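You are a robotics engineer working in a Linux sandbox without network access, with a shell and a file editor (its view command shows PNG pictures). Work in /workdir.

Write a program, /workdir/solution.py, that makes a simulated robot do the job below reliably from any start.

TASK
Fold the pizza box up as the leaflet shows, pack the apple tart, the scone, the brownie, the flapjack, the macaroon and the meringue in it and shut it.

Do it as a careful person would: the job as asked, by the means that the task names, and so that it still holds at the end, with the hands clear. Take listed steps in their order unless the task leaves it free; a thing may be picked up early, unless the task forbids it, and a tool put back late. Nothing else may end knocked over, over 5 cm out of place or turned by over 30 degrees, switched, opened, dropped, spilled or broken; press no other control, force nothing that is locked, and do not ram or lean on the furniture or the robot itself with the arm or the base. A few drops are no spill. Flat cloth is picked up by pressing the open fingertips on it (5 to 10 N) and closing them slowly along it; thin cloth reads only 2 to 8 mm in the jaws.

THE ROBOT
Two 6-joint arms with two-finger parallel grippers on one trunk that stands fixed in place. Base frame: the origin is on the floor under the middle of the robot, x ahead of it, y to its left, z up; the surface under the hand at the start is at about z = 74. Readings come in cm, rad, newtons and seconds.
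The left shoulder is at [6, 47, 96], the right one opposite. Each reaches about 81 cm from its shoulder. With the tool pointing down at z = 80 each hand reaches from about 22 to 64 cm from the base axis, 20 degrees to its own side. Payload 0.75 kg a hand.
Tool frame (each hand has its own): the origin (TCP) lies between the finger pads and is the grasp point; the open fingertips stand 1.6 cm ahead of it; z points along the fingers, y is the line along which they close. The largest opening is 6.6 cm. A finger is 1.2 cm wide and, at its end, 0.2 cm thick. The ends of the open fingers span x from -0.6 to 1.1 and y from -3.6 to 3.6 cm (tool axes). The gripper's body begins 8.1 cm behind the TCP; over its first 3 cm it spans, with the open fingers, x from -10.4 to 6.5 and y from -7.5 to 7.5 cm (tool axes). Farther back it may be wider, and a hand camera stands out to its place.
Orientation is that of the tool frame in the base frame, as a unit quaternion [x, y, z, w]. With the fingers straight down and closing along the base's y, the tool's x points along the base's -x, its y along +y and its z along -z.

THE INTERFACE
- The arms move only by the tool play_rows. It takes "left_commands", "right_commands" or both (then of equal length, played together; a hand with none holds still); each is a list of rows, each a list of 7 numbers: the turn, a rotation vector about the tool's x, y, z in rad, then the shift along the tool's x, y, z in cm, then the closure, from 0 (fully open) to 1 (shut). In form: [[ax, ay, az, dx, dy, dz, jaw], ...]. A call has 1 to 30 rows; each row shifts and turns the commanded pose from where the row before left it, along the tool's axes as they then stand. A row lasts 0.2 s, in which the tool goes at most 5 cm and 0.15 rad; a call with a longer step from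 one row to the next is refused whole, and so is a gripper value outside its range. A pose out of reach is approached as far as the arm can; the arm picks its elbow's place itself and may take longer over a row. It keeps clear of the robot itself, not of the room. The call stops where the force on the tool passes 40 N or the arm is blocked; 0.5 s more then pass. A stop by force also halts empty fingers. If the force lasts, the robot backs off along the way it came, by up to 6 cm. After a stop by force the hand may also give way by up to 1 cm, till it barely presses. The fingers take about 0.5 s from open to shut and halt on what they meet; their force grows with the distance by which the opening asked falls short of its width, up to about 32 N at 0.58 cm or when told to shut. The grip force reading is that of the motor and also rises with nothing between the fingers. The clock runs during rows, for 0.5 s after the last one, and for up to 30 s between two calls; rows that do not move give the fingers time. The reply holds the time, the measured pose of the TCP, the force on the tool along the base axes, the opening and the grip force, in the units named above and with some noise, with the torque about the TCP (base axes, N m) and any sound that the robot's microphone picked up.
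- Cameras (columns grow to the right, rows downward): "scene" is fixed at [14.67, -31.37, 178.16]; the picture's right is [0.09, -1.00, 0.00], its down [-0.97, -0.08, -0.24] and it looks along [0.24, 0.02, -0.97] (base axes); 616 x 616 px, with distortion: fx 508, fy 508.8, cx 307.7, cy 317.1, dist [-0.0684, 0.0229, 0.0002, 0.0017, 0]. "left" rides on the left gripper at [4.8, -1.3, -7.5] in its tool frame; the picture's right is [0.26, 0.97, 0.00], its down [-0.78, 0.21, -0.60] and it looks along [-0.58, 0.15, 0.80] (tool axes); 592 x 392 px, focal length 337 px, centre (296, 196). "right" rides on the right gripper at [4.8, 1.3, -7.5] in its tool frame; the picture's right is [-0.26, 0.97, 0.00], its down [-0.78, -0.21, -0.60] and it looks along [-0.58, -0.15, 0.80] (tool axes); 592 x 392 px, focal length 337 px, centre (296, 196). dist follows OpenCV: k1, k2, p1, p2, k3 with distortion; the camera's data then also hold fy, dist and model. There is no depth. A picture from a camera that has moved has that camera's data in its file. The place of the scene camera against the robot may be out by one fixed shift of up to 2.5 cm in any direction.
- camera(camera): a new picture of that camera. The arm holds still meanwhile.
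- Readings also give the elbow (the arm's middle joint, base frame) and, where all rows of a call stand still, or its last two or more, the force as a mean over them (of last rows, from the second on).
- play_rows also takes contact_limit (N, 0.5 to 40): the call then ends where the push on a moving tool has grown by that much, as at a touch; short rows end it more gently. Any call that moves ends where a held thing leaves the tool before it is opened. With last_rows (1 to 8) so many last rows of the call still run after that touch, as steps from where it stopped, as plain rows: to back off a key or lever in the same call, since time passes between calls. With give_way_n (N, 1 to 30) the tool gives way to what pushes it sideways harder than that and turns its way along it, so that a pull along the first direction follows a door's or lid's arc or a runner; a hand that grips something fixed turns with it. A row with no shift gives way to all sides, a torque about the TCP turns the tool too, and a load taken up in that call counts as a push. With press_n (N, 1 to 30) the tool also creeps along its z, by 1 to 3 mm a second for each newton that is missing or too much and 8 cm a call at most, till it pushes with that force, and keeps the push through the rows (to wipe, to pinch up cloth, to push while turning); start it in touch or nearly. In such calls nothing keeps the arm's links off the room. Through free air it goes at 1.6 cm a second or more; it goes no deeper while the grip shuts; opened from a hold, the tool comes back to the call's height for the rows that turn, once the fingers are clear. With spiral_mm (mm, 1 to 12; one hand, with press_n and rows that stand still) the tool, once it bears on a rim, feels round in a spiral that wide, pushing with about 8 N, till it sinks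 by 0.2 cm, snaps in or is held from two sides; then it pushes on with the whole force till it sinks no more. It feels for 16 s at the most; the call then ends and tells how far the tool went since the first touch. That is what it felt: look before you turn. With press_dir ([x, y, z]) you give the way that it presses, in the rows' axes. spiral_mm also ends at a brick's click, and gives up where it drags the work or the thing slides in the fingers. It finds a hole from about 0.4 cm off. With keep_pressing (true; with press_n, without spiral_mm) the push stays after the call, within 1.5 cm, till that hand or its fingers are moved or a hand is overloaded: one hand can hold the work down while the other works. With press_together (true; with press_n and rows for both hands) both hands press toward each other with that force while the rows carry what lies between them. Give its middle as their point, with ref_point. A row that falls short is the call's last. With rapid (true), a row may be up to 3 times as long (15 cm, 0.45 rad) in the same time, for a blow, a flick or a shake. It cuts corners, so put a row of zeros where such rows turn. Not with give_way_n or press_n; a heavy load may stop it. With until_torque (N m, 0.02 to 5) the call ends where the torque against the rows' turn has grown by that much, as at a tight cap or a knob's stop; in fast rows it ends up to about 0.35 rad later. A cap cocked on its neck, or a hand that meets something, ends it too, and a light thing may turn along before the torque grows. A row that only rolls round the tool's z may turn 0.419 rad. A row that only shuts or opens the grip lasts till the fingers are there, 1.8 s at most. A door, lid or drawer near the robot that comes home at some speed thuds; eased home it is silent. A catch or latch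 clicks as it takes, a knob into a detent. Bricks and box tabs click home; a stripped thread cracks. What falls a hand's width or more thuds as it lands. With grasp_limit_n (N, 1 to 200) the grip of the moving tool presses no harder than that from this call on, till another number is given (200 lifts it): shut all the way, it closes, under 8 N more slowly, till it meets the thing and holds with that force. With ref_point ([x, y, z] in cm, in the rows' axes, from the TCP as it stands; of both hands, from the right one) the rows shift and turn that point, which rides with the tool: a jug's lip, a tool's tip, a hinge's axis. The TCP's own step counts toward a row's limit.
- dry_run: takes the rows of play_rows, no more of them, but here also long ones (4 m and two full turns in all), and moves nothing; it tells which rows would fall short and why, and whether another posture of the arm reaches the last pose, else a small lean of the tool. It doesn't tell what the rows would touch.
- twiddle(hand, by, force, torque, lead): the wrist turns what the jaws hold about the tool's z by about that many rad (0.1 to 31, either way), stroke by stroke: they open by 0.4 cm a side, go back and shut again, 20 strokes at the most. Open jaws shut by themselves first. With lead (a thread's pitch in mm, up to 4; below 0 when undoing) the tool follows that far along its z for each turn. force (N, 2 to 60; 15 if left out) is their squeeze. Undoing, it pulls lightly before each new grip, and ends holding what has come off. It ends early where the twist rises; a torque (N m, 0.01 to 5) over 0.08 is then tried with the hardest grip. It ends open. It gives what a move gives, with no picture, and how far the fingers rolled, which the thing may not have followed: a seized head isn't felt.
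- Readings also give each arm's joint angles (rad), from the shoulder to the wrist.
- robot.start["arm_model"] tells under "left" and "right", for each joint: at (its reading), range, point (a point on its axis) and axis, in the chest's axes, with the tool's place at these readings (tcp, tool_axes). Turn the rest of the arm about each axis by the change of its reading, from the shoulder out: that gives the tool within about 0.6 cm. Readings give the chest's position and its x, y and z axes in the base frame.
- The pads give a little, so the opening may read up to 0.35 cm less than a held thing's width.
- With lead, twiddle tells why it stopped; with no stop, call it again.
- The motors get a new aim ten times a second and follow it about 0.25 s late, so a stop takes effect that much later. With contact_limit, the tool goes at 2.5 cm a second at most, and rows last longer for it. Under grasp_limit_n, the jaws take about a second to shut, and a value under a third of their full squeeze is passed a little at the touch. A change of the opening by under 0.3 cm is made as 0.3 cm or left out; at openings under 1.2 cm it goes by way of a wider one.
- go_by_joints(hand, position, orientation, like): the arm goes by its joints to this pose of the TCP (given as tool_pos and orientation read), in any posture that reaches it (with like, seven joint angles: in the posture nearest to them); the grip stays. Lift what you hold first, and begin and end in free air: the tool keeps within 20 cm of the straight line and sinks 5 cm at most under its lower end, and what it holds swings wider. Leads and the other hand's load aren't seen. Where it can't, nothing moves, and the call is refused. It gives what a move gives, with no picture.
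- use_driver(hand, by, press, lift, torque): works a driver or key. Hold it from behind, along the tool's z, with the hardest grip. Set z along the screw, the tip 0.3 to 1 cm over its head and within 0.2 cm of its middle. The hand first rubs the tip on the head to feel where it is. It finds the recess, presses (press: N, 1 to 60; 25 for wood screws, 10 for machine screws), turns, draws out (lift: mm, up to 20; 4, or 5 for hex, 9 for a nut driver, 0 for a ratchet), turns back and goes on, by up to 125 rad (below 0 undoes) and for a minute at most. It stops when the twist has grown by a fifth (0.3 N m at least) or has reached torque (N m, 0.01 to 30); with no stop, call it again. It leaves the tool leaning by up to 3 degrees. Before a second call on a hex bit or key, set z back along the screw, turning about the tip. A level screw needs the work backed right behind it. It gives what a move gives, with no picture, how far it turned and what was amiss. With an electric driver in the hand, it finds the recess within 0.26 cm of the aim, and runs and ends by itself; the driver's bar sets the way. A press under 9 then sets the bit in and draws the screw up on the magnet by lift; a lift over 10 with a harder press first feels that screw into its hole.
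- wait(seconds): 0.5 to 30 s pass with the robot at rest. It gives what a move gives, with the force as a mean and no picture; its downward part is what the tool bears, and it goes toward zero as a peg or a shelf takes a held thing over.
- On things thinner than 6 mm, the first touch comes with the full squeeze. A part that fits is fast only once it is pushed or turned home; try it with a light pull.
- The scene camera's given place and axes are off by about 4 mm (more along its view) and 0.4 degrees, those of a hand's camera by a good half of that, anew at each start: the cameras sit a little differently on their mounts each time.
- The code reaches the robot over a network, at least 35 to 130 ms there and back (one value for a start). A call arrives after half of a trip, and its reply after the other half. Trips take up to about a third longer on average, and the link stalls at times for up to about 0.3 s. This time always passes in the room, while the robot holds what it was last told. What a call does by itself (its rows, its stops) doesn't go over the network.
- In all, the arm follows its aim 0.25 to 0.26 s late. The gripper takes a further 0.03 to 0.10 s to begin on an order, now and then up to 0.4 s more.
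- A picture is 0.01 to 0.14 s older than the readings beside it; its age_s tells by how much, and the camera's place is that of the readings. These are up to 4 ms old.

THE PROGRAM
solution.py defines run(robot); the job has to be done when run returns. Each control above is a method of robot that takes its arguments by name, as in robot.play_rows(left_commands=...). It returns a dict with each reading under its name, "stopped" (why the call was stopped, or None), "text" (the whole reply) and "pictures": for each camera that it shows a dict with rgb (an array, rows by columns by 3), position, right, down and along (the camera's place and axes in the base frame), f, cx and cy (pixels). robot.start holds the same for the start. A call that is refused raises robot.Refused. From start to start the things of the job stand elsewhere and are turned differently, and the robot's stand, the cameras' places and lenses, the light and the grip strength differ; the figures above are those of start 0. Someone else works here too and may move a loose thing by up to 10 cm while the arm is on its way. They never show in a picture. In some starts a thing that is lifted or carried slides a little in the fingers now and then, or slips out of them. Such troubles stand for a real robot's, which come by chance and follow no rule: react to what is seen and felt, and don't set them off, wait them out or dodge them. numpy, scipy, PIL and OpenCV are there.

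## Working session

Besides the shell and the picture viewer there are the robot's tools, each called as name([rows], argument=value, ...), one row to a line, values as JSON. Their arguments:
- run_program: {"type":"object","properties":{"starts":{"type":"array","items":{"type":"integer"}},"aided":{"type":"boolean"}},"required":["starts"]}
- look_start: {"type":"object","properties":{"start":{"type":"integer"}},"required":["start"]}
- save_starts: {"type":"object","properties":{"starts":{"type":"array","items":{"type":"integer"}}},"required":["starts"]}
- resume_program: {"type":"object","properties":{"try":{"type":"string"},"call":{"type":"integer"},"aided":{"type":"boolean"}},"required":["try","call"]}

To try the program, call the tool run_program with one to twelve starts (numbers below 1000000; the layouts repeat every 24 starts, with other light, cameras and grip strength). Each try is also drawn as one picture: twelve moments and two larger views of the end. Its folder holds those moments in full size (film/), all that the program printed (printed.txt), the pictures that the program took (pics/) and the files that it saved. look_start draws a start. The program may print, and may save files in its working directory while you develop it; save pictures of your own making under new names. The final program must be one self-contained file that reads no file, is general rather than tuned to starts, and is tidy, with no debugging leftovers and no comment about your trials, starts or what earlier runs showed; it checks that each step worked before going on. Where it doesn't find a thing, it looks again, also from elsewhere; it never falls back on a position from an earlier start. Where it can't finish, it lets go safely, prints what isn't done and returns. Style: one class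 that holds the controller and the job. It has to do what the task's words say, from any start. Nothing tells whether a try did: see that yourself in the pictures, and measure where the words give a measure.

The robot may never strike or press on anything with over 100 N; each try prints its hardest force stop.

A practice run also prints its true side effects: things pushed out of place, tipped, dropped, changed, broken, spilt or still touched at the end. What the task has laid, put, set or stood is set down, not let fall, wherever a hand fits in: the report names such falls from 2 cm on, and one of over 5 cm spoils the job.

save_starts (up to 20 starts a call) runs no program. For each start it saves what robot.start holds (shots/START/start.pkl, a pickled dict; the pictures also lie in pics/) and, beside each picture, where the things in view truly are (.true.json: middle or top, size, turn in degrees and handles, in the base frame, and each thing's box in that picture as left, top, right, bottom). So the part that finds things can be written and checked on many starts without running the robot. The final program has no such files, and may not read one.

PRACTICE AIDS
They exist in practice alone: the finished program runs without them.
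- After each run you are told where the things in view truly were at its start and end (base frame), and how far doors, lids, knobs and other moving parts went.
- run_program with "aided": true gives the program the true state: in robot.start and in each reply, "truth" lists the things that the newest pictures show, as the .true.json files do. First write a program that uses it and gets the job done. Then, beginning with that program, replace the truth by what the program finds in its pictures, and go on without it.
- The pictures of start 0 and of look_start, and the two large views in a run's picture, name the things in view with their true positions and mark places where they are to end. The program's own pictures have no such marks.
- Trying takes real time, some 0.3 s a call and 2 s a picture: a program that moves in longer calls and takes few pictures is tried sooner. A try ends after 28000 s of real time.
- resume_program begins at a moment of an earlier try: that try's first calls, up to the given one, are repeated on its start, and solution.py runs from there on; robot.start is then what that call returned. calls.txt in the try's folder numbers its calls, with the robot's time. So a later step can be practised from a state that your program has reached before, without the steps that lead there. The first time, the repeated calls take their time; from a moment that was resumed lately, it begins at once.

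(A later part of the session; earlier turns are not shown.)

```bash
cd /workdir && cp final/job_099.py solution.py && diff final/job_099.py final/job.py; wc -l final/job.py; cat build.py
```

```text
27a28,30
> # Where a pastry that lies far off is set down on its way to the box, best first.
> STOPOVERS = [*itertools.product((36, 31, 40, 44, 48), (-2, -6, 2)),
>              *sorted(itertools.product(range(44, 61, 2), range(-10, 9, 2)), key=sum)]
789a793,797
>     def box_turned(self):
>         """How far the scene camera sees the box turned from where it was last found; 0 if it does not make it out."""
>         fit = self.search_box(self.view("scene"), self.angles, EARS, 20, 75)
>         return abs(wrap(heading(fit.pose[0][:, 0]) - self.yaw)) if fit.quality > 0.4 else 0.0
> 
1044c1052,1053
<         Where its lower edge could catch, on the back wall's edge or in a tab's slot, its end is raised instead."""
---
>         Raising its end keeps the far end of the box on the table. Where its lower edge could catch, on the back wall's
>         edge or in a tab's slot, it is not pressed. If the box turns along all the same, the swing is undone."""
1062c1071
<             return holding(fold, 0, finger, 2.9 - sunk * part, 9 * part, 3 if end > 0 else 3 * (1 - part))
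---
>             return holding(fold, 0, finger, 2.9 - sunk * part, 9 * part, 3 if end > 0 or fold < 92 else 3 * (1 - part))
1075a1085,1089
>             swung = chunk[-1] - angle
>             if 0 < swung < 90 and chunk[-1] > chunk[0] and self.box_turned() > 14 + 0.4 * swung:
>                 rest = angle
>                 self.persist(*map(swinging, np.linspace(chunk[-1], rest, 12)))
>                 break
1478,1479c1492,1495
<         spots = [spot for spot in (vec(x, y, TABLE) for x in (36, 31, 40, 44, 48) for y in (-2, -6, 2))
<                  if self.reachable(spot, self.grasp_axes(facing(spot), grasp.tilt), grasp.hand)]
---
>         farthest = math.dist(pastry.spot, shoulder("right")) - 1
>         spots = [spot for spot in (vec(x, y, TABLE) for x, y in STOPOVERS)
>                  if (spot[0] <= 40 or math.dist(spot, shoulder("right")) < farthest)
>                  and self.reachable(spot, self.grasp_axes(facing(spot), grasp.tilt), grasp.hand)]
1674 final/job.py
"""build.py experiment.py [run_dir mark]"""
import sys,glob,base64,pickle
src=open('/workdir/final/job.py').read()
if sys.argv[1]!='final':
    st=None
    if len(sys.argv)>2:
        raw=open(glob.glob(f'/workdir/runs/{sys.argv[2]}*/mark_{sys.argv[3]}.pkl')[0],'rb').read(); st=base64.b64encode(raw).decode()
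        print('resume call',pickle.loads(raw)[0])
    src+=open('/workdir/final/dev.py').read()+f'STATE={st!r}\n'+open(sys.argv[1]).read()
open('/workdir/solution.py','w').write(src); compile(src,'solution.py','exec')
```

```bash
cd /workdir && sed -n 1,140p final/job.py
```

```text
"""Folds a pizza box from its flat blank, packs six pastries in it and shuts it.

Lengths are in cm, forces in N and the card's angles in degrees. The box is followed with a model of its panels, which
is fitted to the edges in the cameras' pictures; the same fit measures how far the soft arms are from their readings.
"""
import itertools
import math
from typing import NamedTuple

import cv2
import numpy as np
from scipy import optimize
from scipy.spatial.transform import Rotation

TABLE = 74.0            # height of the table
CARD = 0.3              # thickness of the card
WALL_TOP = 0.67         # width of the strip between the front wall and the inner wall
TABS = 2                # the inner wall's tabs, each of which clicks into its slot
OPEN = 6.6              # widest opening of the jaws
TIP = 1.6               # the fingertips stand this far ahead of the TCP
HANDS = ("left", "right")
X, Y, UP = np.eye(3)
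NEAR = (0 * X, 2.5 * X, -2.5 * X, 2.5 * Y, -2.5 * Y)
WORK_PLACE = 42, -44, 180       # where the box is folded (x, y, yaw): all its creases are in the right arm's reach
LID_PLACE = 40, -9, 190         # where it is shut: both arms reach it
PARKING = {"left": [(32, 35, 100, 0)], "right": [(24, -76, 104, -60), (34, -52, 116, -10)]}     # x, y, z, yaw
CELLS = [(x, y) for y in (4.4, -3.4) for x in (5.5, 0, -5.5)]       # the pastries' places in the box
# Where a pastry that lies far off is set down on its way to the box, best first.
STOPOVERS = [*itertools.product((36, 31, 40, 44, 48), (-2, -6, 2)),
             *sorted(itertools.product(range(44, 61, 2), range(-10, 9, 2)), key=sum)]
# The way of the fingertip that rolls the inner wall in: how far it is past the front wall's crease and over the table,
# the opening, the hand's lean and the push.
ROLL_IN = ((1.3, 6.0, 5.0, 27, 0), (2.7, 5.7, 5.0, 27, 0), (4.0, 5.3, 4.65, 25, 1), (5.2, 4.8, 4.3, 22, 2),
           (6.0, 4.3, 4.3, 19, 2), (6.5, 3.7, 3.9, 16, 2), (6.7, 2.9, 3.4, 12, 2), (6.6, 2.1, 2.9, 6, 2),
           (5.9, 2.0, 2.2, -2, 0), (5.3, 2.0, 1.8, -8, 0))
# The pushes and rolls with which the hand then rocks the tabs into their slots.
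BEARING = ((10, 7), (18, 0), (25, 0), (30, 0), (30, 0), (30, -3), (30, 3),
           (30, 3), (30, 3), (30, -6), (30, -4), (32, 7), (32, 4), (32, -7))
# The lid when it is shut, and when it has sprung open more or less far.
LID_SHAPES = [{"back wall": wall, "lid": lid, "flap": 85.0}
              for wall, lid in ((88, 94), (82, 70), (74, 60), (66, 52), (53, 54))]
DOWN = np.diag([-1.0, 1.0, -1.0])

UPPER_ARM, FOREARM, HAND, ELBOW_OFFSET = 30.594, 30.0, 19.97, 0.1974
JOINT_RANGE = np.array([[-3.054, 3.054], [-1.815, 1.222], [0.035, 3.107],
                        [-3.054, 3.054], [-1.833, 2.199], [-3.054, 3.054]])
JOINT_LAG = np.array([1.5, 11.0, 7.0, 3.0, 3.0, 3.5]) * 1e-3    # rad by which friction holds each joint back
JOINT_GIVE = np.array([11.0, 3.2, 5.2, 12.0, 5.5, 15.0]) * 1e-3  # rad by which each yields to 1 N m
FLANGE = np.array([[0.0, 0, 1], [0, 1, 0], [-1, 0, 0]])
# How far an arm may be from its model: the joints' zeros, the shoulder's place and tilt, the camera's place and turn.
ARM_DOUBT = np.array([0.02] * 3 + [0.06] * 3 + [0.7, 0.7, 0.3] + [0.006] * 2 + [0.15] * 3 + [0.004] * 3)


def vec(*values):
    return np.array(values, float)


def unit(v):
    return v / np.linalg.norm(v)


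def sind(degrees):
    return math.sin(math.radians(degrees))


def cosd(degrees):
    return math.cos(math.radians(degrees))


def spin(rotation_vector):
    return cv2.Rodrigues(np.asarray(rotation_vector, float))[0]


def turn(axis, degrees):
    return spin(axis * math.radians(degrees))


def rotvec(matrix):
    return Rotation.from_matrix(matrix).as_rotvec()


def wrap(degrees, period=360):
    return (degrees + period / 2) % period - period / 2


def heading(v):
    return math.degrees(math.atan2(v[1], v[0]))


def grid(middle, count, cell):
    """A level square of points, count cells to each side of its middle."""
    steps = np.arange(-count, count + 1) * cell
    return middle + np.stack([*np.meshgrid(steps, steps, indexing="ij"), np.zeros((len(steps),) * 2)], axis=-1)


def mirror(hand):
    return 1 if hand == "right" else -1


def shoulder(hand):
    return vec(6, -47 * mirror(hand), 96)


def forward_kinematics(q, hand):
    m, pitch = mirror(hand), q[1] + q[2] - math.pi / 2
    waist = spin(UP * m * q[0])
    wrist = shoulder(hand) + waist @ vec(UPPER_ARM * math.sin(q[1] + ELBOW_OFFSET) + FOREARM * math.cos(pitch), 0,
                                         UPPER_ARM * math.cos(q[1] + ELBOW_OFFSET) - FOREARM * math.sin(pitch))
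    axes = waist @ spin(Y * pitch) @ spin(X * m * q[3]) @ spin(Y * q[4]) @ spin(X * m * q[5]) @ FLANGE
    return wrist + HAND * axes[:, 2], axes


def inverse_kinematics(place, axes, hand, near=None):
    """Joint angles for a tool pose, nearest to `near`; None where the wrist is out of reach."""
    m, wrist = mirror(hand), place - HAND * axes[:, 2] - shoulder(hand)
    waist, radius, span = math.atan2(wrist[1], wrist[0]), math.hypot(*wrist[:2]), np.linalg.norm(wrist)
    if not 2 < span < UPPER_ARM + FOREARM - 1e-3:
        return None
    bend = math.acos((UPPER_ARM ** 2 + span ** 2 - FOREARM ** 2) / (2 * UPPER_ARM * span))
    lean = math.atan2(radius, wrist[2]) - bend
    pitch = math.atan2(UPPER_ARM * math.cos(lean) - wrist[2], radius - UPPER_ARM * math.sin(lean))
    rest = (spin(UP * waist) @ spin(Y * pitch)).T @ axes @ FLANGE.T
    q = vec(m * waist, lean - ELBOW_OFFSET, pitch - lean + ELBOW_OFFSET + math.pi / 2,
            m * math.atan2(rest[1, 0], -rest[2, 0]), math.acos(np.clip(rest[0, 0], -1, 1)),
            m * math.atan2(rest[0, 1], rest[0, 2]))
    if near is None:
        return q
    postures = [q, q * vec(1, 1, 1, 1, -1, 1) + vec(0, 0, 0, math.pi, 0, math.pi)]
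    for posture in postures:
        posture[[3, 5]] += 2 * math.pi * np.round((near - posture)[[3, 5]] / (2 * math.pi))
    return min(postures, key=lambda posture: np.abs(posture - near).sum())


def true_pose(q, hand, errors):
    """Where the tool is at these joint readings on an arm with these errors."""
    (place, axes), tilt = forward_kinematics(q + errors[:6], hand), spin(vec(*errors[9:11], 0))
    return shoulder(hand) + errors[6:9] + tilt @ (place - shoulder(hand)), tilt @ axes


def joint_margin(q):
```

```bash
cd /workdir && sed -n 1270,1674p final/job.py
```

```text
        raise Unfinished("the front wall could not be raised")

    def lock_front(self):
        """Rolls the front wall and the inner wall over the ears and seats the tabs."""
        rolled, sprung = dict.fromkeys(FRONT, 90.0), dict(zip(FRONT, (50.0, 50.0, 44.0)))
        seated = False
        for attempt in range(16):
            if self.angles["front wall"] < 80:
                if self.move_box("right side", *WORK_PLACE, within=7):
                    self.look_along("front wall")
                for _ in range(1 if attempt else 2):
                    self.fold_over("front wall", self.angles["front wall"], 102, lean=30, width=5.1)
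                    self.angles.update(sprung)
                self.look_along("front wall", {"front wall": (42, 60), "inner wall": (32, 56)})
                self.clicks, seated = 0, False
                self.roll_in()
            elif self.clicks < TABS or not seated:
                self.look_along("front wall")
                self.seat_front()
                seated = True
            else:
                self.angles.update({name: 90.0 for name in (*SIDES, "right front ear", "left front ear")})
                return
            self.find_box(guesses=(rolled, sprung))
            if self.angles["front wall"] < 80:
                self.look_along("front wall", {"front wall": (39, 63)})
        raise Unfinished("the front wall is not locked")

    def fold_box(self):
        """Does the leaflet's steps up to those that shut the box."""
        self.fold_sides()
        self.fold_ears("front", 82, 156)
        self.crease_front()
        self.lock_front()
        self.fold_ears("back", 84, 158)
        for name, least, fold, lean in (("right wing", 90, 158, 45), ("left wing", 90, 158, 45), ("flap", 62, 124, 35)):
            self.move_box("right side", *WORK_PLACE, within=6)
            self.stand_up(name, least, fold, lean)

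    # ---------------------------------------------------------------- seeing the pastries

    def tone_map(self, view, near, radius, height, cell):
        """The picture laid flat at a height, as the logarithms of brightness, red / green and green / blue."""
        ground = grid(near + height * UP, round(radius / cell), cell)
        red, green, blue = np.moveaxis(sample(view.colours, view.pixels(ground)), -1, 0)
        tones = np.dstack([(red + green + blue) / 3, red - green, green - blue])
        tones[(ground[..., 0] < 20) | (ground[..., 0] > 71) | ((ground - view.place) @ view.axes[:, 2] < 1)] = math.nan
        return cv2.GaussianBlur(tones, (3, 3), 0.7)

    def table_tone(self, view):
        tones = self.tone_map(view, vec(46, -15, TABLE), 45, 0, 0.5).reshape(-1, 3)
        tones = tones[tones[:, 0] > np.nanpercentile(tones[:, 0], 90) - 0.6]
        warmth = tones[:, 1] + tones[:, 2]
        return np.median(tones[warmth < np.percentile(warmth, 20) + 0.12], axis=0) * (0, 1, 1)

    def match_pastry(self, view, table, kind, near, radius, cell, yaws):
        """The pastry within radius of a place that fits the picture best, by its outline and its colour."""
        tones, margin = self.tone_map(view, near, radius + 3.6, kind.rim_height, cell), round(3.6 / cell)
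        size = len(tones) - 2 * margin
        slopes = np.nan_to_num(np.gradient(tones / np.float32((1.0, 0.4, 0.45)), cell, axis=(0, 1)))
        edges = [np.tanh(np.linalg.norm(slopes[0] * cosd(out) + slopes[1] * sind(out), axis=-1) / 0.6)
                 for out in range(0, 180, 15)]
        edges = [cv2.GaussianBlur(edge - 0.5 * edges[number - 6], (0, 0), 0.1 / cell)
                 for number, edge in enumerate(edges)]

        def mean_at(points):
            return np.mean([layer[x:x + size, y:y + size] for layer, point in points
                            for x, y in [np.round(point[:2] / cell).astype(int) + margin]], axis=0)

        rim, smooth = Pastry(kind._replace(round=True), near).rim(), cv2.blur(np.nan_to_num(tones - table), (3, 3))
        seen = mean_at((smooth, point * part) for point, _ in rim[::2] for part in (0.3, 0.65))
        seen[..., 0] -= mean_at((smooth[..., 0], 3.4 * unit(point)) for point, _ in rim)
        tint = vec(0, *kind.colour[1:])
        gap, way = seen - kind.colour, unit(tint)
        misfit = ((gap[..., 0] / 0.3) ** 2 + (gap @ way / (0.06 + 0.2 * tint @ way)) ** 2
                  + (gap @ np.cross(X, way) / (0.05 + 0.07 * tint @ way)) ** 2)
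        found = []
        for yaw in yaws:
            outlined = mean_at((edges[round(out / 15) % 12], point) for point, out in Pastry(kind, near, yaw).rim())
            scores = outlined / (1 + (misfit / 7) ** 2)
            best = np.unravel_index(scores.argmax(), scores.shape)
            found.append(Pastry(kind, near + vec(*np.subtract(best, size // 2) * cell, 0), yaw, float(scores.max())))
        return max(found, key=lambda pastry: pastry.score)

    def spot_pastry(self, view, name, near, radius):
        """What looks most like the named pastry in a picture, within radius of a place."""
        kind, table = KINDS[name], self.table_tone(view)
        rough = self.match_pastry(view, table, kind, near, radius, 0.2, (0,) if kind.round else range(0, 180, 10))
        yaws = (0,) if kind.round else rough.yaw + np.arange(-8, 9, 2)
        return self.match_pastry(view, table, kind, rough.spot, 0.5, 0.07, yaws)._replace(score=rough.score)

    def survey(self):
        """Finds the loose pastries: with the scene camera and, where that leaves a doubt, with the right hand's."""
        seen, found = [], {}
        for view in itertools.chain([self.find_box()[0]], self.overviews()):
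            seen += [(name, self.spot_pastry(view, name, vec(46, -22, TABLE), 42)) for name in KINDS]
            found = {}
            for name, pastry in sorted(seen, key=lambda one: -one[1].score):
                if (name not in found and pastry.score > (0.62 if name in self.packed else 0.38)
                        and all(other.distance(pastry.spot) > 0.5 for other in found.values())):
                    found[name] = pastry
            if all(name in self.packed or name in found and found[name].score > 0.55 for name in KINDS):
                break
        self.loose = {name: pastry for name, pastry in found.items() if np.abs(self.on_box(pastry.spot)).max() > 9}
        self.packed = {name: self.on_box(found[name].spot) if name in found else self.packed[name]
                       for name in {*found, *self.packed} - {*self.loose}}

    def sight_pastries(self, view, _hand, count):
        """The pastries' rims in the picture of an arm that has been measured by only so many others."""
        points, pixels, normals = [], [], []
        for name, known in self.loose.items():
            seen = self.spot_pastry(view, name, known.spot, 6 if count < 2 else 2.5)
            rim = np.array([point for point, _ in known.rim()]) + known.kind.rim_height * UP
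            if seen.score > 0.58:
                middle = view.pixels(seen.spot + rim.mean(0))
                points += [self.on_box(known.spot + point) for point in rim]
                pixels += list(view.pixels(seen.spot + rim))
                normals += [unit(pixel - middle) / 3 for pixel in view.pixels(seen.spot + rim)]
        return Fit((), {}, float(len(points) > 24), *map(np.array, (points, pixels, normals)))

    # ---------------------------------------------------------------- packing

    def grasp_axes(self, jaw, tilt):
        """The hand's axes with the jaws closing along the heading jaw and the fingers tilted about that line."""
        return turn(UP, jaw - 90) @ turn(Y, -tilt) @ DOWN

    def grasp_place(self, spot, axes):
        """The TCP's place for a pastry that stands at spot, with the fingertips' lowest corner just over its foot."""
        height = max(0.6 * axes[2, 0], -1.1 * axes[2, 0]) - TIP * axes[2, 2] + 0.4
        return vec(*(spot - axes[:, 2] * (1.0 - height) / axes[2, 2] - 0.25 * axes[:, 0])[:2], spot[2] + height)

    def reachable(self, spot, axes, hand):
        """Whether the arm can take a pastry at spot and lift it without being stretched out or near a joint's stop."""
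        postures = [self.posture(self.grasp_place(spot, axes) + UP * up, axes, hand) for up in (0, 7)]
        return all(joint_margin(q) > 0.1 and q[2] > 0.42 and q[4] > 0.25 for q in postures)

    def best_grasp(self, name, hands, tilts):
        """The cheapest way to take a loose pastry with room for the fingers, or None."""
        (kind, spot, yaw, _), found = self.loose[name], []
        others = [pastry for other, pastry in self.loose.items() if other != name]
        ways = ([(jaw, kind.width) for jaw in range(-180, 180, 15)] if kind.round else
                [(yaw + quarter, kind.width if quarter % 180 else kind.length) for quarter in (0, 90, 180, 270)])
        for hand, (jaw, width) in itertools.product(hands, ways):
            for tilt in tilts:
                axes = self.grasp_axes(jaw, tilt)
                if self.reachable(spot, axes, hand):
                    fingers = [spot + axes @ vec(0, side * min(OPEN, width + 2) / 2, -back)
                               for side in (-1, 1) for back in (0, 3)]
                    room = min([other.distance(finger) for other in others for finger in fingers] + [2.0])
                    askew = abs(wrap(jaw - 90 - heading(spot - shoulder(hand))))
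                    cost = tilt + 20 * (2 - room) ** 2 + askew / 15 + 12 * (width > 5) + 4 * (hand == "left")
                    found.append(Grasp(cost, hand, jaw, tilt, width))
                    break
        return min(found, default=None)

    def holds(self, grasp):
        return abs(self.opening(grasp.hand) - grasp.width + 0.2) < 0.9

    def pick(self, name, grasp):
        """Takes a pastry gently, after a close look at it; tells whether it is in the jaws."""
        hand, pastry, wide = grasp.hand, self.loose[name], min(OPEN, grasp.width + 2.1)
        axes = self.grasp_axes(grasp.jaw, grasp.tilt)
        self.park("left" if hand == "right" else "right")
        self.travel(self.grasp_place(pastry.spot, axes) + axes @ vec(2.2, 0, -7), axes, hand, opening=OPEN, floor=9)
        self.pause(0.5)
        seen = self.spot_pastry(self.view(hand), name, pastry.spot, 2.4)
        if seen.score < 0.38 or np.linalg.norm(seen.spot - pastry.spot) > 2:
            return False
        axes = turn(UP, 0 if pastry.kind.round else np.clip(wrap(seen.yaw - pastry.yaw, 90), -12, 12)) @ axes
        trust = np.interp(grasp.tilt, (20, 40), (0.65, 0.4)) if np.linalg.norm(seen.spot - pastry.spot) < 1.4 else 1
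        place = self.grasp_place(pastry.spot + trust * (seen.spot - pastry.spot), axes)
        self.settle(place + 3 * UP, axes, hand, opening=wide)
        for above in (0.6, 0):
            self.move(aim(place + above * UP, axes), hand=hand, step=1.0)
        self.grip(0, hand, grasp_limit_n=3)
        return self.holds(grasp)

    def carry(self, grasp, spot, jaw):
        """Carries the held pastry low over the table and sets it down at a spot; tells whether it got there."""
        hand, start = grasp.hand, self.pose(grasp.hand)[0]
        axes = self.grasp_axes(jaw, grasp.tilt)
        place = self.grasp_place(spot, axes)
        place[2] = start[2] + spot[2] - TABLE
        stages = [(place, 3.2)]
        if spot[2] > TABLE:
            beside = self.centre + 19 * unit((start - self.centre) * (1, 1, 0)) + (start[2] - TABLE) * UP
            stages = [(beside, 3.2), (place, 6.2)]
        for to, clear in stages:
            for _ in range(3):
                if not self.holds(grasp) or self.travel(to + clear * UP, axes, hand, floor=to[2] + clear - TABLE):
                    break
        there = self.holds(grasp) and np.linalg.norm((self.pose(hand)[0] - place)[:2]) < 1.5
        if there:
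            self.move(aim(place + UP, axes), hand=hand, step=1.5)
            self.move(aim(place, axes), hand=hand, step=0.4)
            there = self.holds(grasp)
            self.grip(self.opening(hand) + 1.1, hand)
            self.shift(6.2 * UP, hand, step=1.5)
        return there

    def free_place(self, places, taken, wanted):
        """The first of the places that is as far as wanted from all taken ones, else the farthest."""
        return max(places, key=lambda place: min([wanted] + [math.dist(place[:2], other[:2]) for other in taken]))

    def fetch(self, name):
        """Puts a pastry in the box or, if it lies too far off for that, nearer to it; tells whether that worked."""
        near = self.best_grasp(name, ["right"], range(0, 16, 3))
        grasp = near if near and near.cost < 45 else self.best_grasp(name, HANDS, range(15, 46, 3))
        if grasp is None:
            raise Unfinished(f"the {name} is out of reach")
        if not self.pick(name, grasp):
            return False
        pastry = self.loose.pop(name)
        if grasp.hand == "right" and grasp.tilt <= 15:
            cell = self.free_place([*CELLS, *itertools.product(range(-6, 7), range(-5, 6))], self.packed.values(), 5.3)
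            done = self.carry(grasp, self.at(*cell, CARD), self.yaw - 90)
            self.packed.update({name: vec(*cell, 0)} if done else {})
            return done

        def facing(spot):
            return heading(spot - shoulder(grasp.hand)) + 90

        farthest = math.dist(pastry.spot, shoulder("right")) - 1
        spots = [spot for spot in (vec(x, y, TABLE) for x, y in STOPOVERS)
                 if (spot[0] <= 40 or math.dist(spot, shoulder("right")) < farthest)
                 and self.reachable(spot, self.grasp_axes(facing(spot), grasp.tilt), grasp.hand)]
        spot = self.free_place(spots or [pastry.spot], [other.spot for other in self.loose.values()], 9)
        jaw = facing(spot)
        self.loose[name] = pastry._replace(spot=spot, yaw=pastry.yaw + jaw - grasp.jaw)
        return self.carry(grasp, spot, jaw)

    def put_down(self, hand):
        """Lowers what a hand may still hold to the table, opens the jaws and lifts the hand."""
        place, axes = self.pose(hand)
        if self.closure[hand] == 1 and self.opening(hand) > 2:
            place[2] = self.grasp_place(vec(0, 0, TABLE + CARD), axes)[2]
            self.move(aim(place, axes), hand=hand, step=0.8, contact_limit=12)
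        self.grip(min(OPEN, self.opening(hand) + 1.5), hand)
        self.shift(max(TABLE + 9 - self.pose(hand)[0][2], 0) * UP, hand, step=1.5)

    def pack(self):
        """Packs the pastries, those nearest to the right arm first."""
        self.survey()
        foci = [self.on_box(pastry.spot)[:2] for pastry in self.loose.values()]
        self.calibrate("left", 6, foci or [(0, 0)], self.sight_pastries)
        for _ in range(24):
            name = min(self.loose, key=lambda one: math.dist(self.loose[one].spot, shoulder("right")), default=None)
            if name is None or not self.fetch(name):
                for hand in HANDS:
                    self.put_down(hand)
                self.survey()
                if not self.loose:
                    break
        missing = [name for name in KINDS if name not in self.packed]
        if missing:
            raise Unfinished("not packed: " + ", ".join(missing))

    # ---------------------------------------------------------------- shutting the box

    def on_lid(self, wall, slope, along, inward=0.0, x=0.0):
        """The point that far along the lid and inward from it, with the back wall and the lid at these slopes."""
        return self.at(*(vec(x, 10.16, CARD / 2) + turn(X, wall) @ Y * 5.07 + turn(X, slope) @ vec(0, along, inward)))

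    def lid_axes(self, roll):
        """A hand's axes across the lid's creases, with its wrist leaning toward the box's front by roll."""
        return turn(UP, self.yaw) @ turn(X, 180 + roll)

    def hold_box(self):
        """The left hand takes the near side and presses it down."""
        place, axes, *_ = self.finger_aim(self.at(9.65, -4.3, 3.2), self.grasp_axes(self.yaw + 180, 45), 0, 2.3)
        self.travel(place + 4 * UP, axes, "left", opening=2.3, floor=11)
        self.settle(place + 3 * UP, axes, "left")
        self.move(aim(place, axes), hand="left", step=1.0)
        self.grip(0, "left", grasp_limit_n=200)
        self.move(aim(*self.goal["left"][:2], 0, 5), hand="left", loaded=True)

    def let_box_go(self):
        self.move(aim(*self.goal["left"][:2]), hand="left", loaded=True)
        self.grip(2.2, "left")
        self.shift(UP - 15 * self.pose("left")[1][:, 2], "left", step=1.5)

    def lift_lid(self):
        """Creases the back wall by lifting the lid by its flap, and leaves it half raised."""
        def holding(slope, lag=0.0, opening=0.0, radius=1.8, pull=0.0):
            axes = self.lid_axes(slope + self.angles["flap"] - 90 - lag)
            tip = self.on_lid(0.9 * slope, slope, 19.37, x=-2) - radius * axes[:, 2]
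            return self.finger_aim(tip, axes @ turn(Y, -24), 0, opening, turn(UP, self.yaw) @ turn(X, slope) @ Y * pull)

        start = self.angles["back wall"] + self.angles["lid"]
        self.travel(*holding(start, 0, 4, 5)[:2], opening=4, floor=self.headroom())
        self.move(holding(start, 0, 4), step=1.5)
        self.grip(0, grasp_limit_n=200)
        for chunk in np.array_split(np.linspace(start, 100, 31)[1:], 3):
            self.persist(*(holding(slope, np.interp(slope, (0, 20, 70, 100), (0, 8, 12, 24)),
                                   pull=np.interp(slope, (10, 30), (0, 1.5))) for slope in chunk))
        self.pause(2)
        self.persist(*(holding(slope, np.interp(slope, (55, 96), (-15, 20))) for slope in range(96, 44, -3)))
        self.move(*[holding(45, 0, 3)] * 2, holding(45, 0, 3, 7), loaded=True, step=1.5)
        self.angles["back wall"] = max(start, 30.0)

    def lower_lid(self):
        """Pushes the lid over from behind, and keeps it down with its flap just over the front wall."""
        def behind(slope, along=16.5, clear=0.0):
            wall = min(np.interp(slope, (30, 110), (30, 90)), slope)
            return self.finger_aim(self.on_lid(wall, slope, along, -0.35 - clear),
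                                   self.lid_axes(-np.interp(slope, (30, 60, 110, 165), (50, 42, 30, 0))), 0, 0)

        start = min(self.angles["back wall"] + self.angles["lid"] - 6, 140)
        place, axes, *_ = behind(start, 24, 2.5)
        self.travel(place + 8 * UP, axes, opening=0, floor=self.headroom() + 4)
        self.move(behind(start, 24, 2.5), behind(start, clear=2.5), step=1.5, grasp_limit_n=200)
        if self.closure["left"] == 1:
            self.move(*map(behind, np.linspace(start, 112, 22)), loaded=True)
            self.let_box_go()
            start = 112
        self.move(*map(behind, np.linspace(start, 152, 9)), loaded=True, step=1.0)
        self.move(self.over_lid(1.4, 10), loaded=True, step=1.0)

    def over_lid(self, y, height, push=0.0):
        """The waypoint that puts the right hand's shut fingertips over the box's middle line, leaning back."""
        return self.finger_aim(self.at(0, y, height), self.lid_axes(-35), 0, 0, push)

    def tuck_flap(self):
        """The left hand's fingers bend the flap under the lid and bring both down, while the right hand backs the box.

        The right hand then takes over the lid."""
        def astride(slope, ahead, clear=0.0):
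            axes = self.lid_axes(slope - 141)
            return self.finger_aim(self.on_lid(90, slope, 16.7 + ahead, 1.07) - clear * axes[:, 2], axes, 0, 3.9)

        self.travel(*astride(152, 11, 1)[:2], "left", opening=3.9, floor=17)
        self.settle(*astride(152, 4.6, 2.5)[:2], "left")
        self.move(astride(152, 2.6, 1), astride(158, 2.4), hand="left", step=1.0)
        self.move(self.over_lid(13.2, 8.2), self.over_lid(11.7, 4), step=2)
        self.settle(*self.over_lid(10.45, 4)[:2])
        for slope, ahead in ((158, 1.2), (159, 0.5), (160, 0), (164, 0), (167, 0), (170, 0), (173, 0)):
            self.move(astride(slope, ahead), hand="left", loaded=True, step=0.6)
        self.move(self.over_lid(12, 5), self.over_lid(11, 9), self.over_lid(-0.5, 9.5), step=2)
        self.move(self.over_lid(-0.5, 6.0), loaded=True, step=0.6)
        self.move(astride(173, 0.2, 2), astride(173, 0.5, 6), hand="left", loaded=True, step=0.6)
        self.park("left")

    def press_lid(self):
        self.move(self.over_lid(-0.5, 5.3), self.over_lid(-0.5, 4.9, 8), loaded=True, step=0.5)
        self.pause(2)
        self.move(self.over_lid(-0.5, 7), self.over_lid(8, 24), loaded=True, step=1.5)

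    def read_lid(self):
        """Measures the back wall and the lid; tells whether they are clearly seen to be shut."""
        self.angles.update(LID_SHAPES[0])
        quality = self.look(0, -3, 180, {"lid": (40, 94), "back wall": (52, 88)}, height=26, steady=True)
        return quality > 0.28 and self.angles["back wall"] + self.angles["lid"] > 168

    def shut_box(self):
        """Folds the back wall up and the lid down, with the wings and the flap inside."""
        self.move_box("right side", *LID_PLACE, within=1.5)
        self.look(0, 8, 180)
        self.park("right")
        self.calibrate("left", 5, ((0, 0), (8, -6), (0, -8), (8, 6), (-6, -6)), self.sight_box)
        self.park("left")
        for _ in range(7):
            slope = self.angles["back wall"] + self.angles["lid"]
            if slope < 100 and self.closure["left"] < 1:
                self.hold_box()
            if slope < 20:
                self.lift_lid()
                self.look(0, 22, 180, {"back wall": (3, 54), "flap": (45, 96)}, height=24, steady=True)
                continue
            if slope < 165:
                self.lower_lid()
                self.tuck_flap()
            else:
                self.travel(*self.over_lid(-0.5, 9)[:2], opening=0, floor=16)
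            self.press_lid()
            if self.read_lid():
                return
            self.find_box(guesses=LID_SHAPES)
            if self.read_lid():
                return
        raise Unfinished("the lid does not stay shut")

    # ---------------------------------------------------------------- the job

    def run(self):
        """Does the steps in turn; whatever goes wrong, the hands then let go and leave the work."""
        steps = {"finding the blank": self.take_bearings, "folding the box": self.fold_box,
                 "packing the pastries": self.pack, "shutting the box": self.shut_box}
        for number, step in enumerate(steps.values()):
            try:
                step()
            except Exception as trouble:
                print(f"Not done: {', '.join([*steps][number:])}: {trouble}.")
                break
        else:
            print("The box is folded, packed and shut.")
        for hand in HANDS:
            try:
                self.put_down(hand)
                self.park(hand)
            except (Unfinished, self.robot.Refused) as trouble:
                print(f"The {hand} hand is not clear of the work: {trouble}.")


def run(robot):
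    PizzaBoxJob(robot).run()
```

```bash
cd /workdir && cat tmp/hops.py; sed -n 1025,1125p final/job.py
```

```text
import sys,pickle,glob,json
exec(open(sys.argv[1]).read())
rng=np.random.default_rng(0)
class H(PizzaBoxJob):
    def __init__(s): s.errors={h:rng.normal(size=17)*ARM_DOUBT for h in HANDS}; s.loose={}; s.packed={}; s.centre=vec(41,-44,74); s.yaw=180; s.log=[]
    def pick(s,n,g): s.log.append((n[:4],g.hand[0],g.tilt,s.loose[n].spot[:2].round().tolist())); return True
    def carry(s,g,spot,jaw):
        if spot[2]==TABLE: s.room=min([s.room]+[math.dist(p.spot,spot) for p in s.loose.values() if p.spot is not spot])
        return True
    def go(s):
        s.room=99
        for k in range(24):
            if not s.loose: return k
            try: s.fetch(min(s.loose,key=lambda o:math.dist(s.loose[o].spot,shoulder('right'))))
            except Unfinished: return -1
        return 99
res=[];rooms=[]
for k in range(160):
    j=H(); P=[]
    if k<20: P=[vec(60.7,-3.7,74),vec(59.3,3.3,74),vec(40.3,5.2,74),vec(37.2,-6.4,74),vec(47.5,8.1,74),vec(49.7,-3.9,74)]
    while len(P)<6:
        p=vec(rng.uniform(52,63) if len(P)<2 else rng.uniform(28,52),rng.uniform(-15,11),74)
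        if all(math.dist(p,q)>6.2 for q in P): P.append(p)
    for n,p in zip(list(KINDS)[::-1],P): j.loose[n]=Pastry(KINDS[n],p,rng.uniform(0,180))
    r=j.go(); res.append(r); rooms.append(j.room)
    if r in(-1,99) and len(sys.argv)>2: print(r,j.log[-3:],{n[:4]:p.spot[:2].round(1).tolist() for n,p in j.loose.items()})
res=np.array(res); print('layout 94:',res[:20]); print('loops',(res==99).sum(),'unreachable',(res==-1).sum(),'max picks',res[res<99].max(),'least room',np.sort(rooms)[:8].round(1))
    def slide_box(self, name, x, y, yaw):
        """Takes a standing side by its faces and slides the box to a place, turning it once it is on its way."""
        hinge, out, width = self.crease(name)
        along, wide = (1.0, 3.2) if self.packed else (4.0, 4.2)
        hinge, lean = hinge + turn(UP, self.yaw) @ Y * along, self.angles[name] - 90
        rolled = turn(np.cross(out, UP), lean)
        axes = rolled @ self.stance(hinge, out, lean, 0)[0]
        above, astride = (self.finger_aim(hinge + rolled @ UP * radius, axes, 0, wide)
                          for radius in (width + 1, width - 2.1))
        self.travel(*above[:2], opening=wide, floor=self.headroom())
        if self.move(astride, step=1.5, contact_limit=20):
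            self.grip(0, grasp_limit_n=200)
        place, change, goal, way = astride[0], wrap(yaw - self.yaw), vec(x, y, TABLE), []
        for shifted, turned in ((0.3, 0), (0.6, 0.15), (0.85, 0.45), (1, 0.75), (1, 1)):
            spun = turn(UP, change * turned)
            way.append(aim(self.centre + (goal - self.centre) * shifted + spun @ (place - self.centre), spun @ axes, 0))
        if 0.1 < self.opening() < 0.6:
            self.persist(*way, step=1.0, swing=2.5)
        now, now_axes = self.pose()
        spun = turn(UP, heading(now_axes[:, 1]) - heading(axes[:, 1]))
        self.centre = vec(*(now + spun @ (self.centre - place))[:2], TABLE)
        self.yaw += heading(spun[:, 0])
        self.move(*[aim(now, now_axes, 2.4)] * 2, aim(now + 5 * UP, now_axes), loaded=True, step=1.5)

    def swing_ear(self, name, to):
        """Takes an ear by its faces and swings it in about its upright crease, pressing the box down so that it stays.

        Raising its end keeps the far end of the box on the table. Where its lower edge could catch, on the back wall's
        edge or in a tab's slot, it is not pressed. If the box turns along all the same, the swing is undone."""
        side, end = (1 if "right" in name else -1), (1 if "back" in name else -1)
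        box, lean, angle = turn(UP, self.yaw), min(self.angles[PANELS[name].parent], 90), self.angles[name]
        up = box @ vec(side * cosd(lean), 0, sind(lean))
        hinge, along = self.at(*PANELS[name].crease, CARD / 2), box @ Y * end

        def holding(fold, opening, finger, height=2.9, force=0.0, raised=0.0):
            reach = turn(up, fold * side * end) @ along
            level = np.column_stack([finger * reach, np.cross(-up, finger * reach), -up])
            axes = turn(np.cross(reach, up), raised) @ level
            return self.finger_aim(hinge + axes @ vec(4.2 * finger - 0.25, 0, -height), axes, 0, opening, force)

        def margin(finger):
            middle = self.posture(*holding((angle + to) / 2, 0, finger)[:2])
            return min(joint_margin(self.posture(*holding(fold, 0, finger)[:2], near=middle)) for fold in folds)

        def swinging(fold):
            part = pressed(fold)
            return holding(fold, 0, finger, 2.9 - sunk * part, 9 * part, 3 if end > 0 or fold < 92 else 3 * (1 - part))

        def pressed(fold):
            return float(np.interp(fold + 7 if end > 0 else abs(fold - 92), (15, 34), (0, 1)))

        folds, rest, sunk = np.linspace(angle, to, 24), 0.65 * (to - 21), 0.2 * (end > 0)
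        finger = max((1, -1), key=margin)
        self.travel(*holding(angle, 3, finger, 6)[:2], opening=3, floor=self.headroom())
        self.move(holding(angle, 3, finger), step=1.5)
        self.grip(0, grasp_limit_n=200)
        there, back = np.array_split(folds[1:], 5), np.array_split(np.linspace(to, rest, 11)[1:], 2)
        for chunk in ([angle], *there, [to] * 8, *back):
            self.persist(*map(swinging, chunk))
            sunk = float(np.clip(sunk + 0.025 * (9 - self.force()[2]) * (pressed(chunk[-1]) == 1), -0.1, 0.7))
            swung = chunk[-1] - angle
            if 0 < swung < 90 and chunk[-1] > chunk[0] and self.box_turned() > 14 + 0.4 * swung:
                rest = angle
                self.persist(*map(swinging, np.linspace(chunk[-1], rest, 12)))
                break
        self.move(*[holding(rest, 2.5, finger)] * 3, holding(rest, 2.5, finger, 6.5), loaded=True, step=1.5)

    def crease_wall_top(self, pinch):
        """Creases the narrow wall top: with the front wall pinned, the outer fingertip drags the inner wall up."""
        hinge, out, _ = self.crease("wall top")
        stance = _, outer, _, _ = self.stance(hinge, out, -8, 16)
        slope = self.angles["wall top"] + self.angles["inner wall"]
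        inset = min(OPEN - 1.0 - PANELS["inner wall"].width * cosd(slope), 1.8)
        self.pin(hinge, out, inset, stance, 0.7 + PANELS["inner wall"].width * sind(slope))
        self.pivot(out, -outer, -20 * UP - 4 * out, roll=-1, opening=inset + 2.4, grasp_limit_n=12)
        self.pivot(out, -outer, -20 * UP - 4 * out, roll=-3, opening=inset + 1.0)
        push, first = -29 * (UP + 0.27 * out), None
        for squeeze, most in ((pinch, 13), (pinch + 2, 8)):
            self.pivot(out, -outer, push, gain=0.9)
            self.pivot(out, -outer, push, closing=self.opening() - 0.8, grasp_limit_n=15)
            first, rolled = first or self.opening(), 0
            while rolled < most and first - self.opening() < 0.5 and not self.overloaded():
                rolled += 2.2
                self.pivot(out, -outer, push, roll=2.2, closing=self.opening() - 0.8, grasp_limit_n=squeeze)
            slid = (hinge - self.fingertip(-outer)) @ out < inset - 0.7
            if most < 13 or first - self.opening() > 0.5 or self.overloaded() or slid:
                break
            for _ in range(2):
                self.pivot(out, -outer, -22 * UP - 2 * out, roll=-rolled / 2, opening=inset + 1.5, grasp_limit_n=20)
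            self.pivot(out, -outer, push, opening=inset + 1.0)
        self.pivot(out, -outer, -8 * UP, roll=4 - rolled, opening=4.5, grasp_limit_n=200)
        self.shift(7 * UP, step=1.5)

    def roll_in(self):
        """Drags the front wall upright by the inner wall's foot, rolls that over the ears and pushes its tabs home.

        The box slides along under the hand: only the friction that the fingertip's push gives it holds the wall up.
        The hand leans along the wall, so that its body can bear on the wall top while the jaws hold the tabs over
        their slots."""
        hinge, out, _ = self.crease("front wall")
        axes, outer, heel, _ = self.stance(hinge - 3 * out, out, -27, 8, leans=(31,))
```

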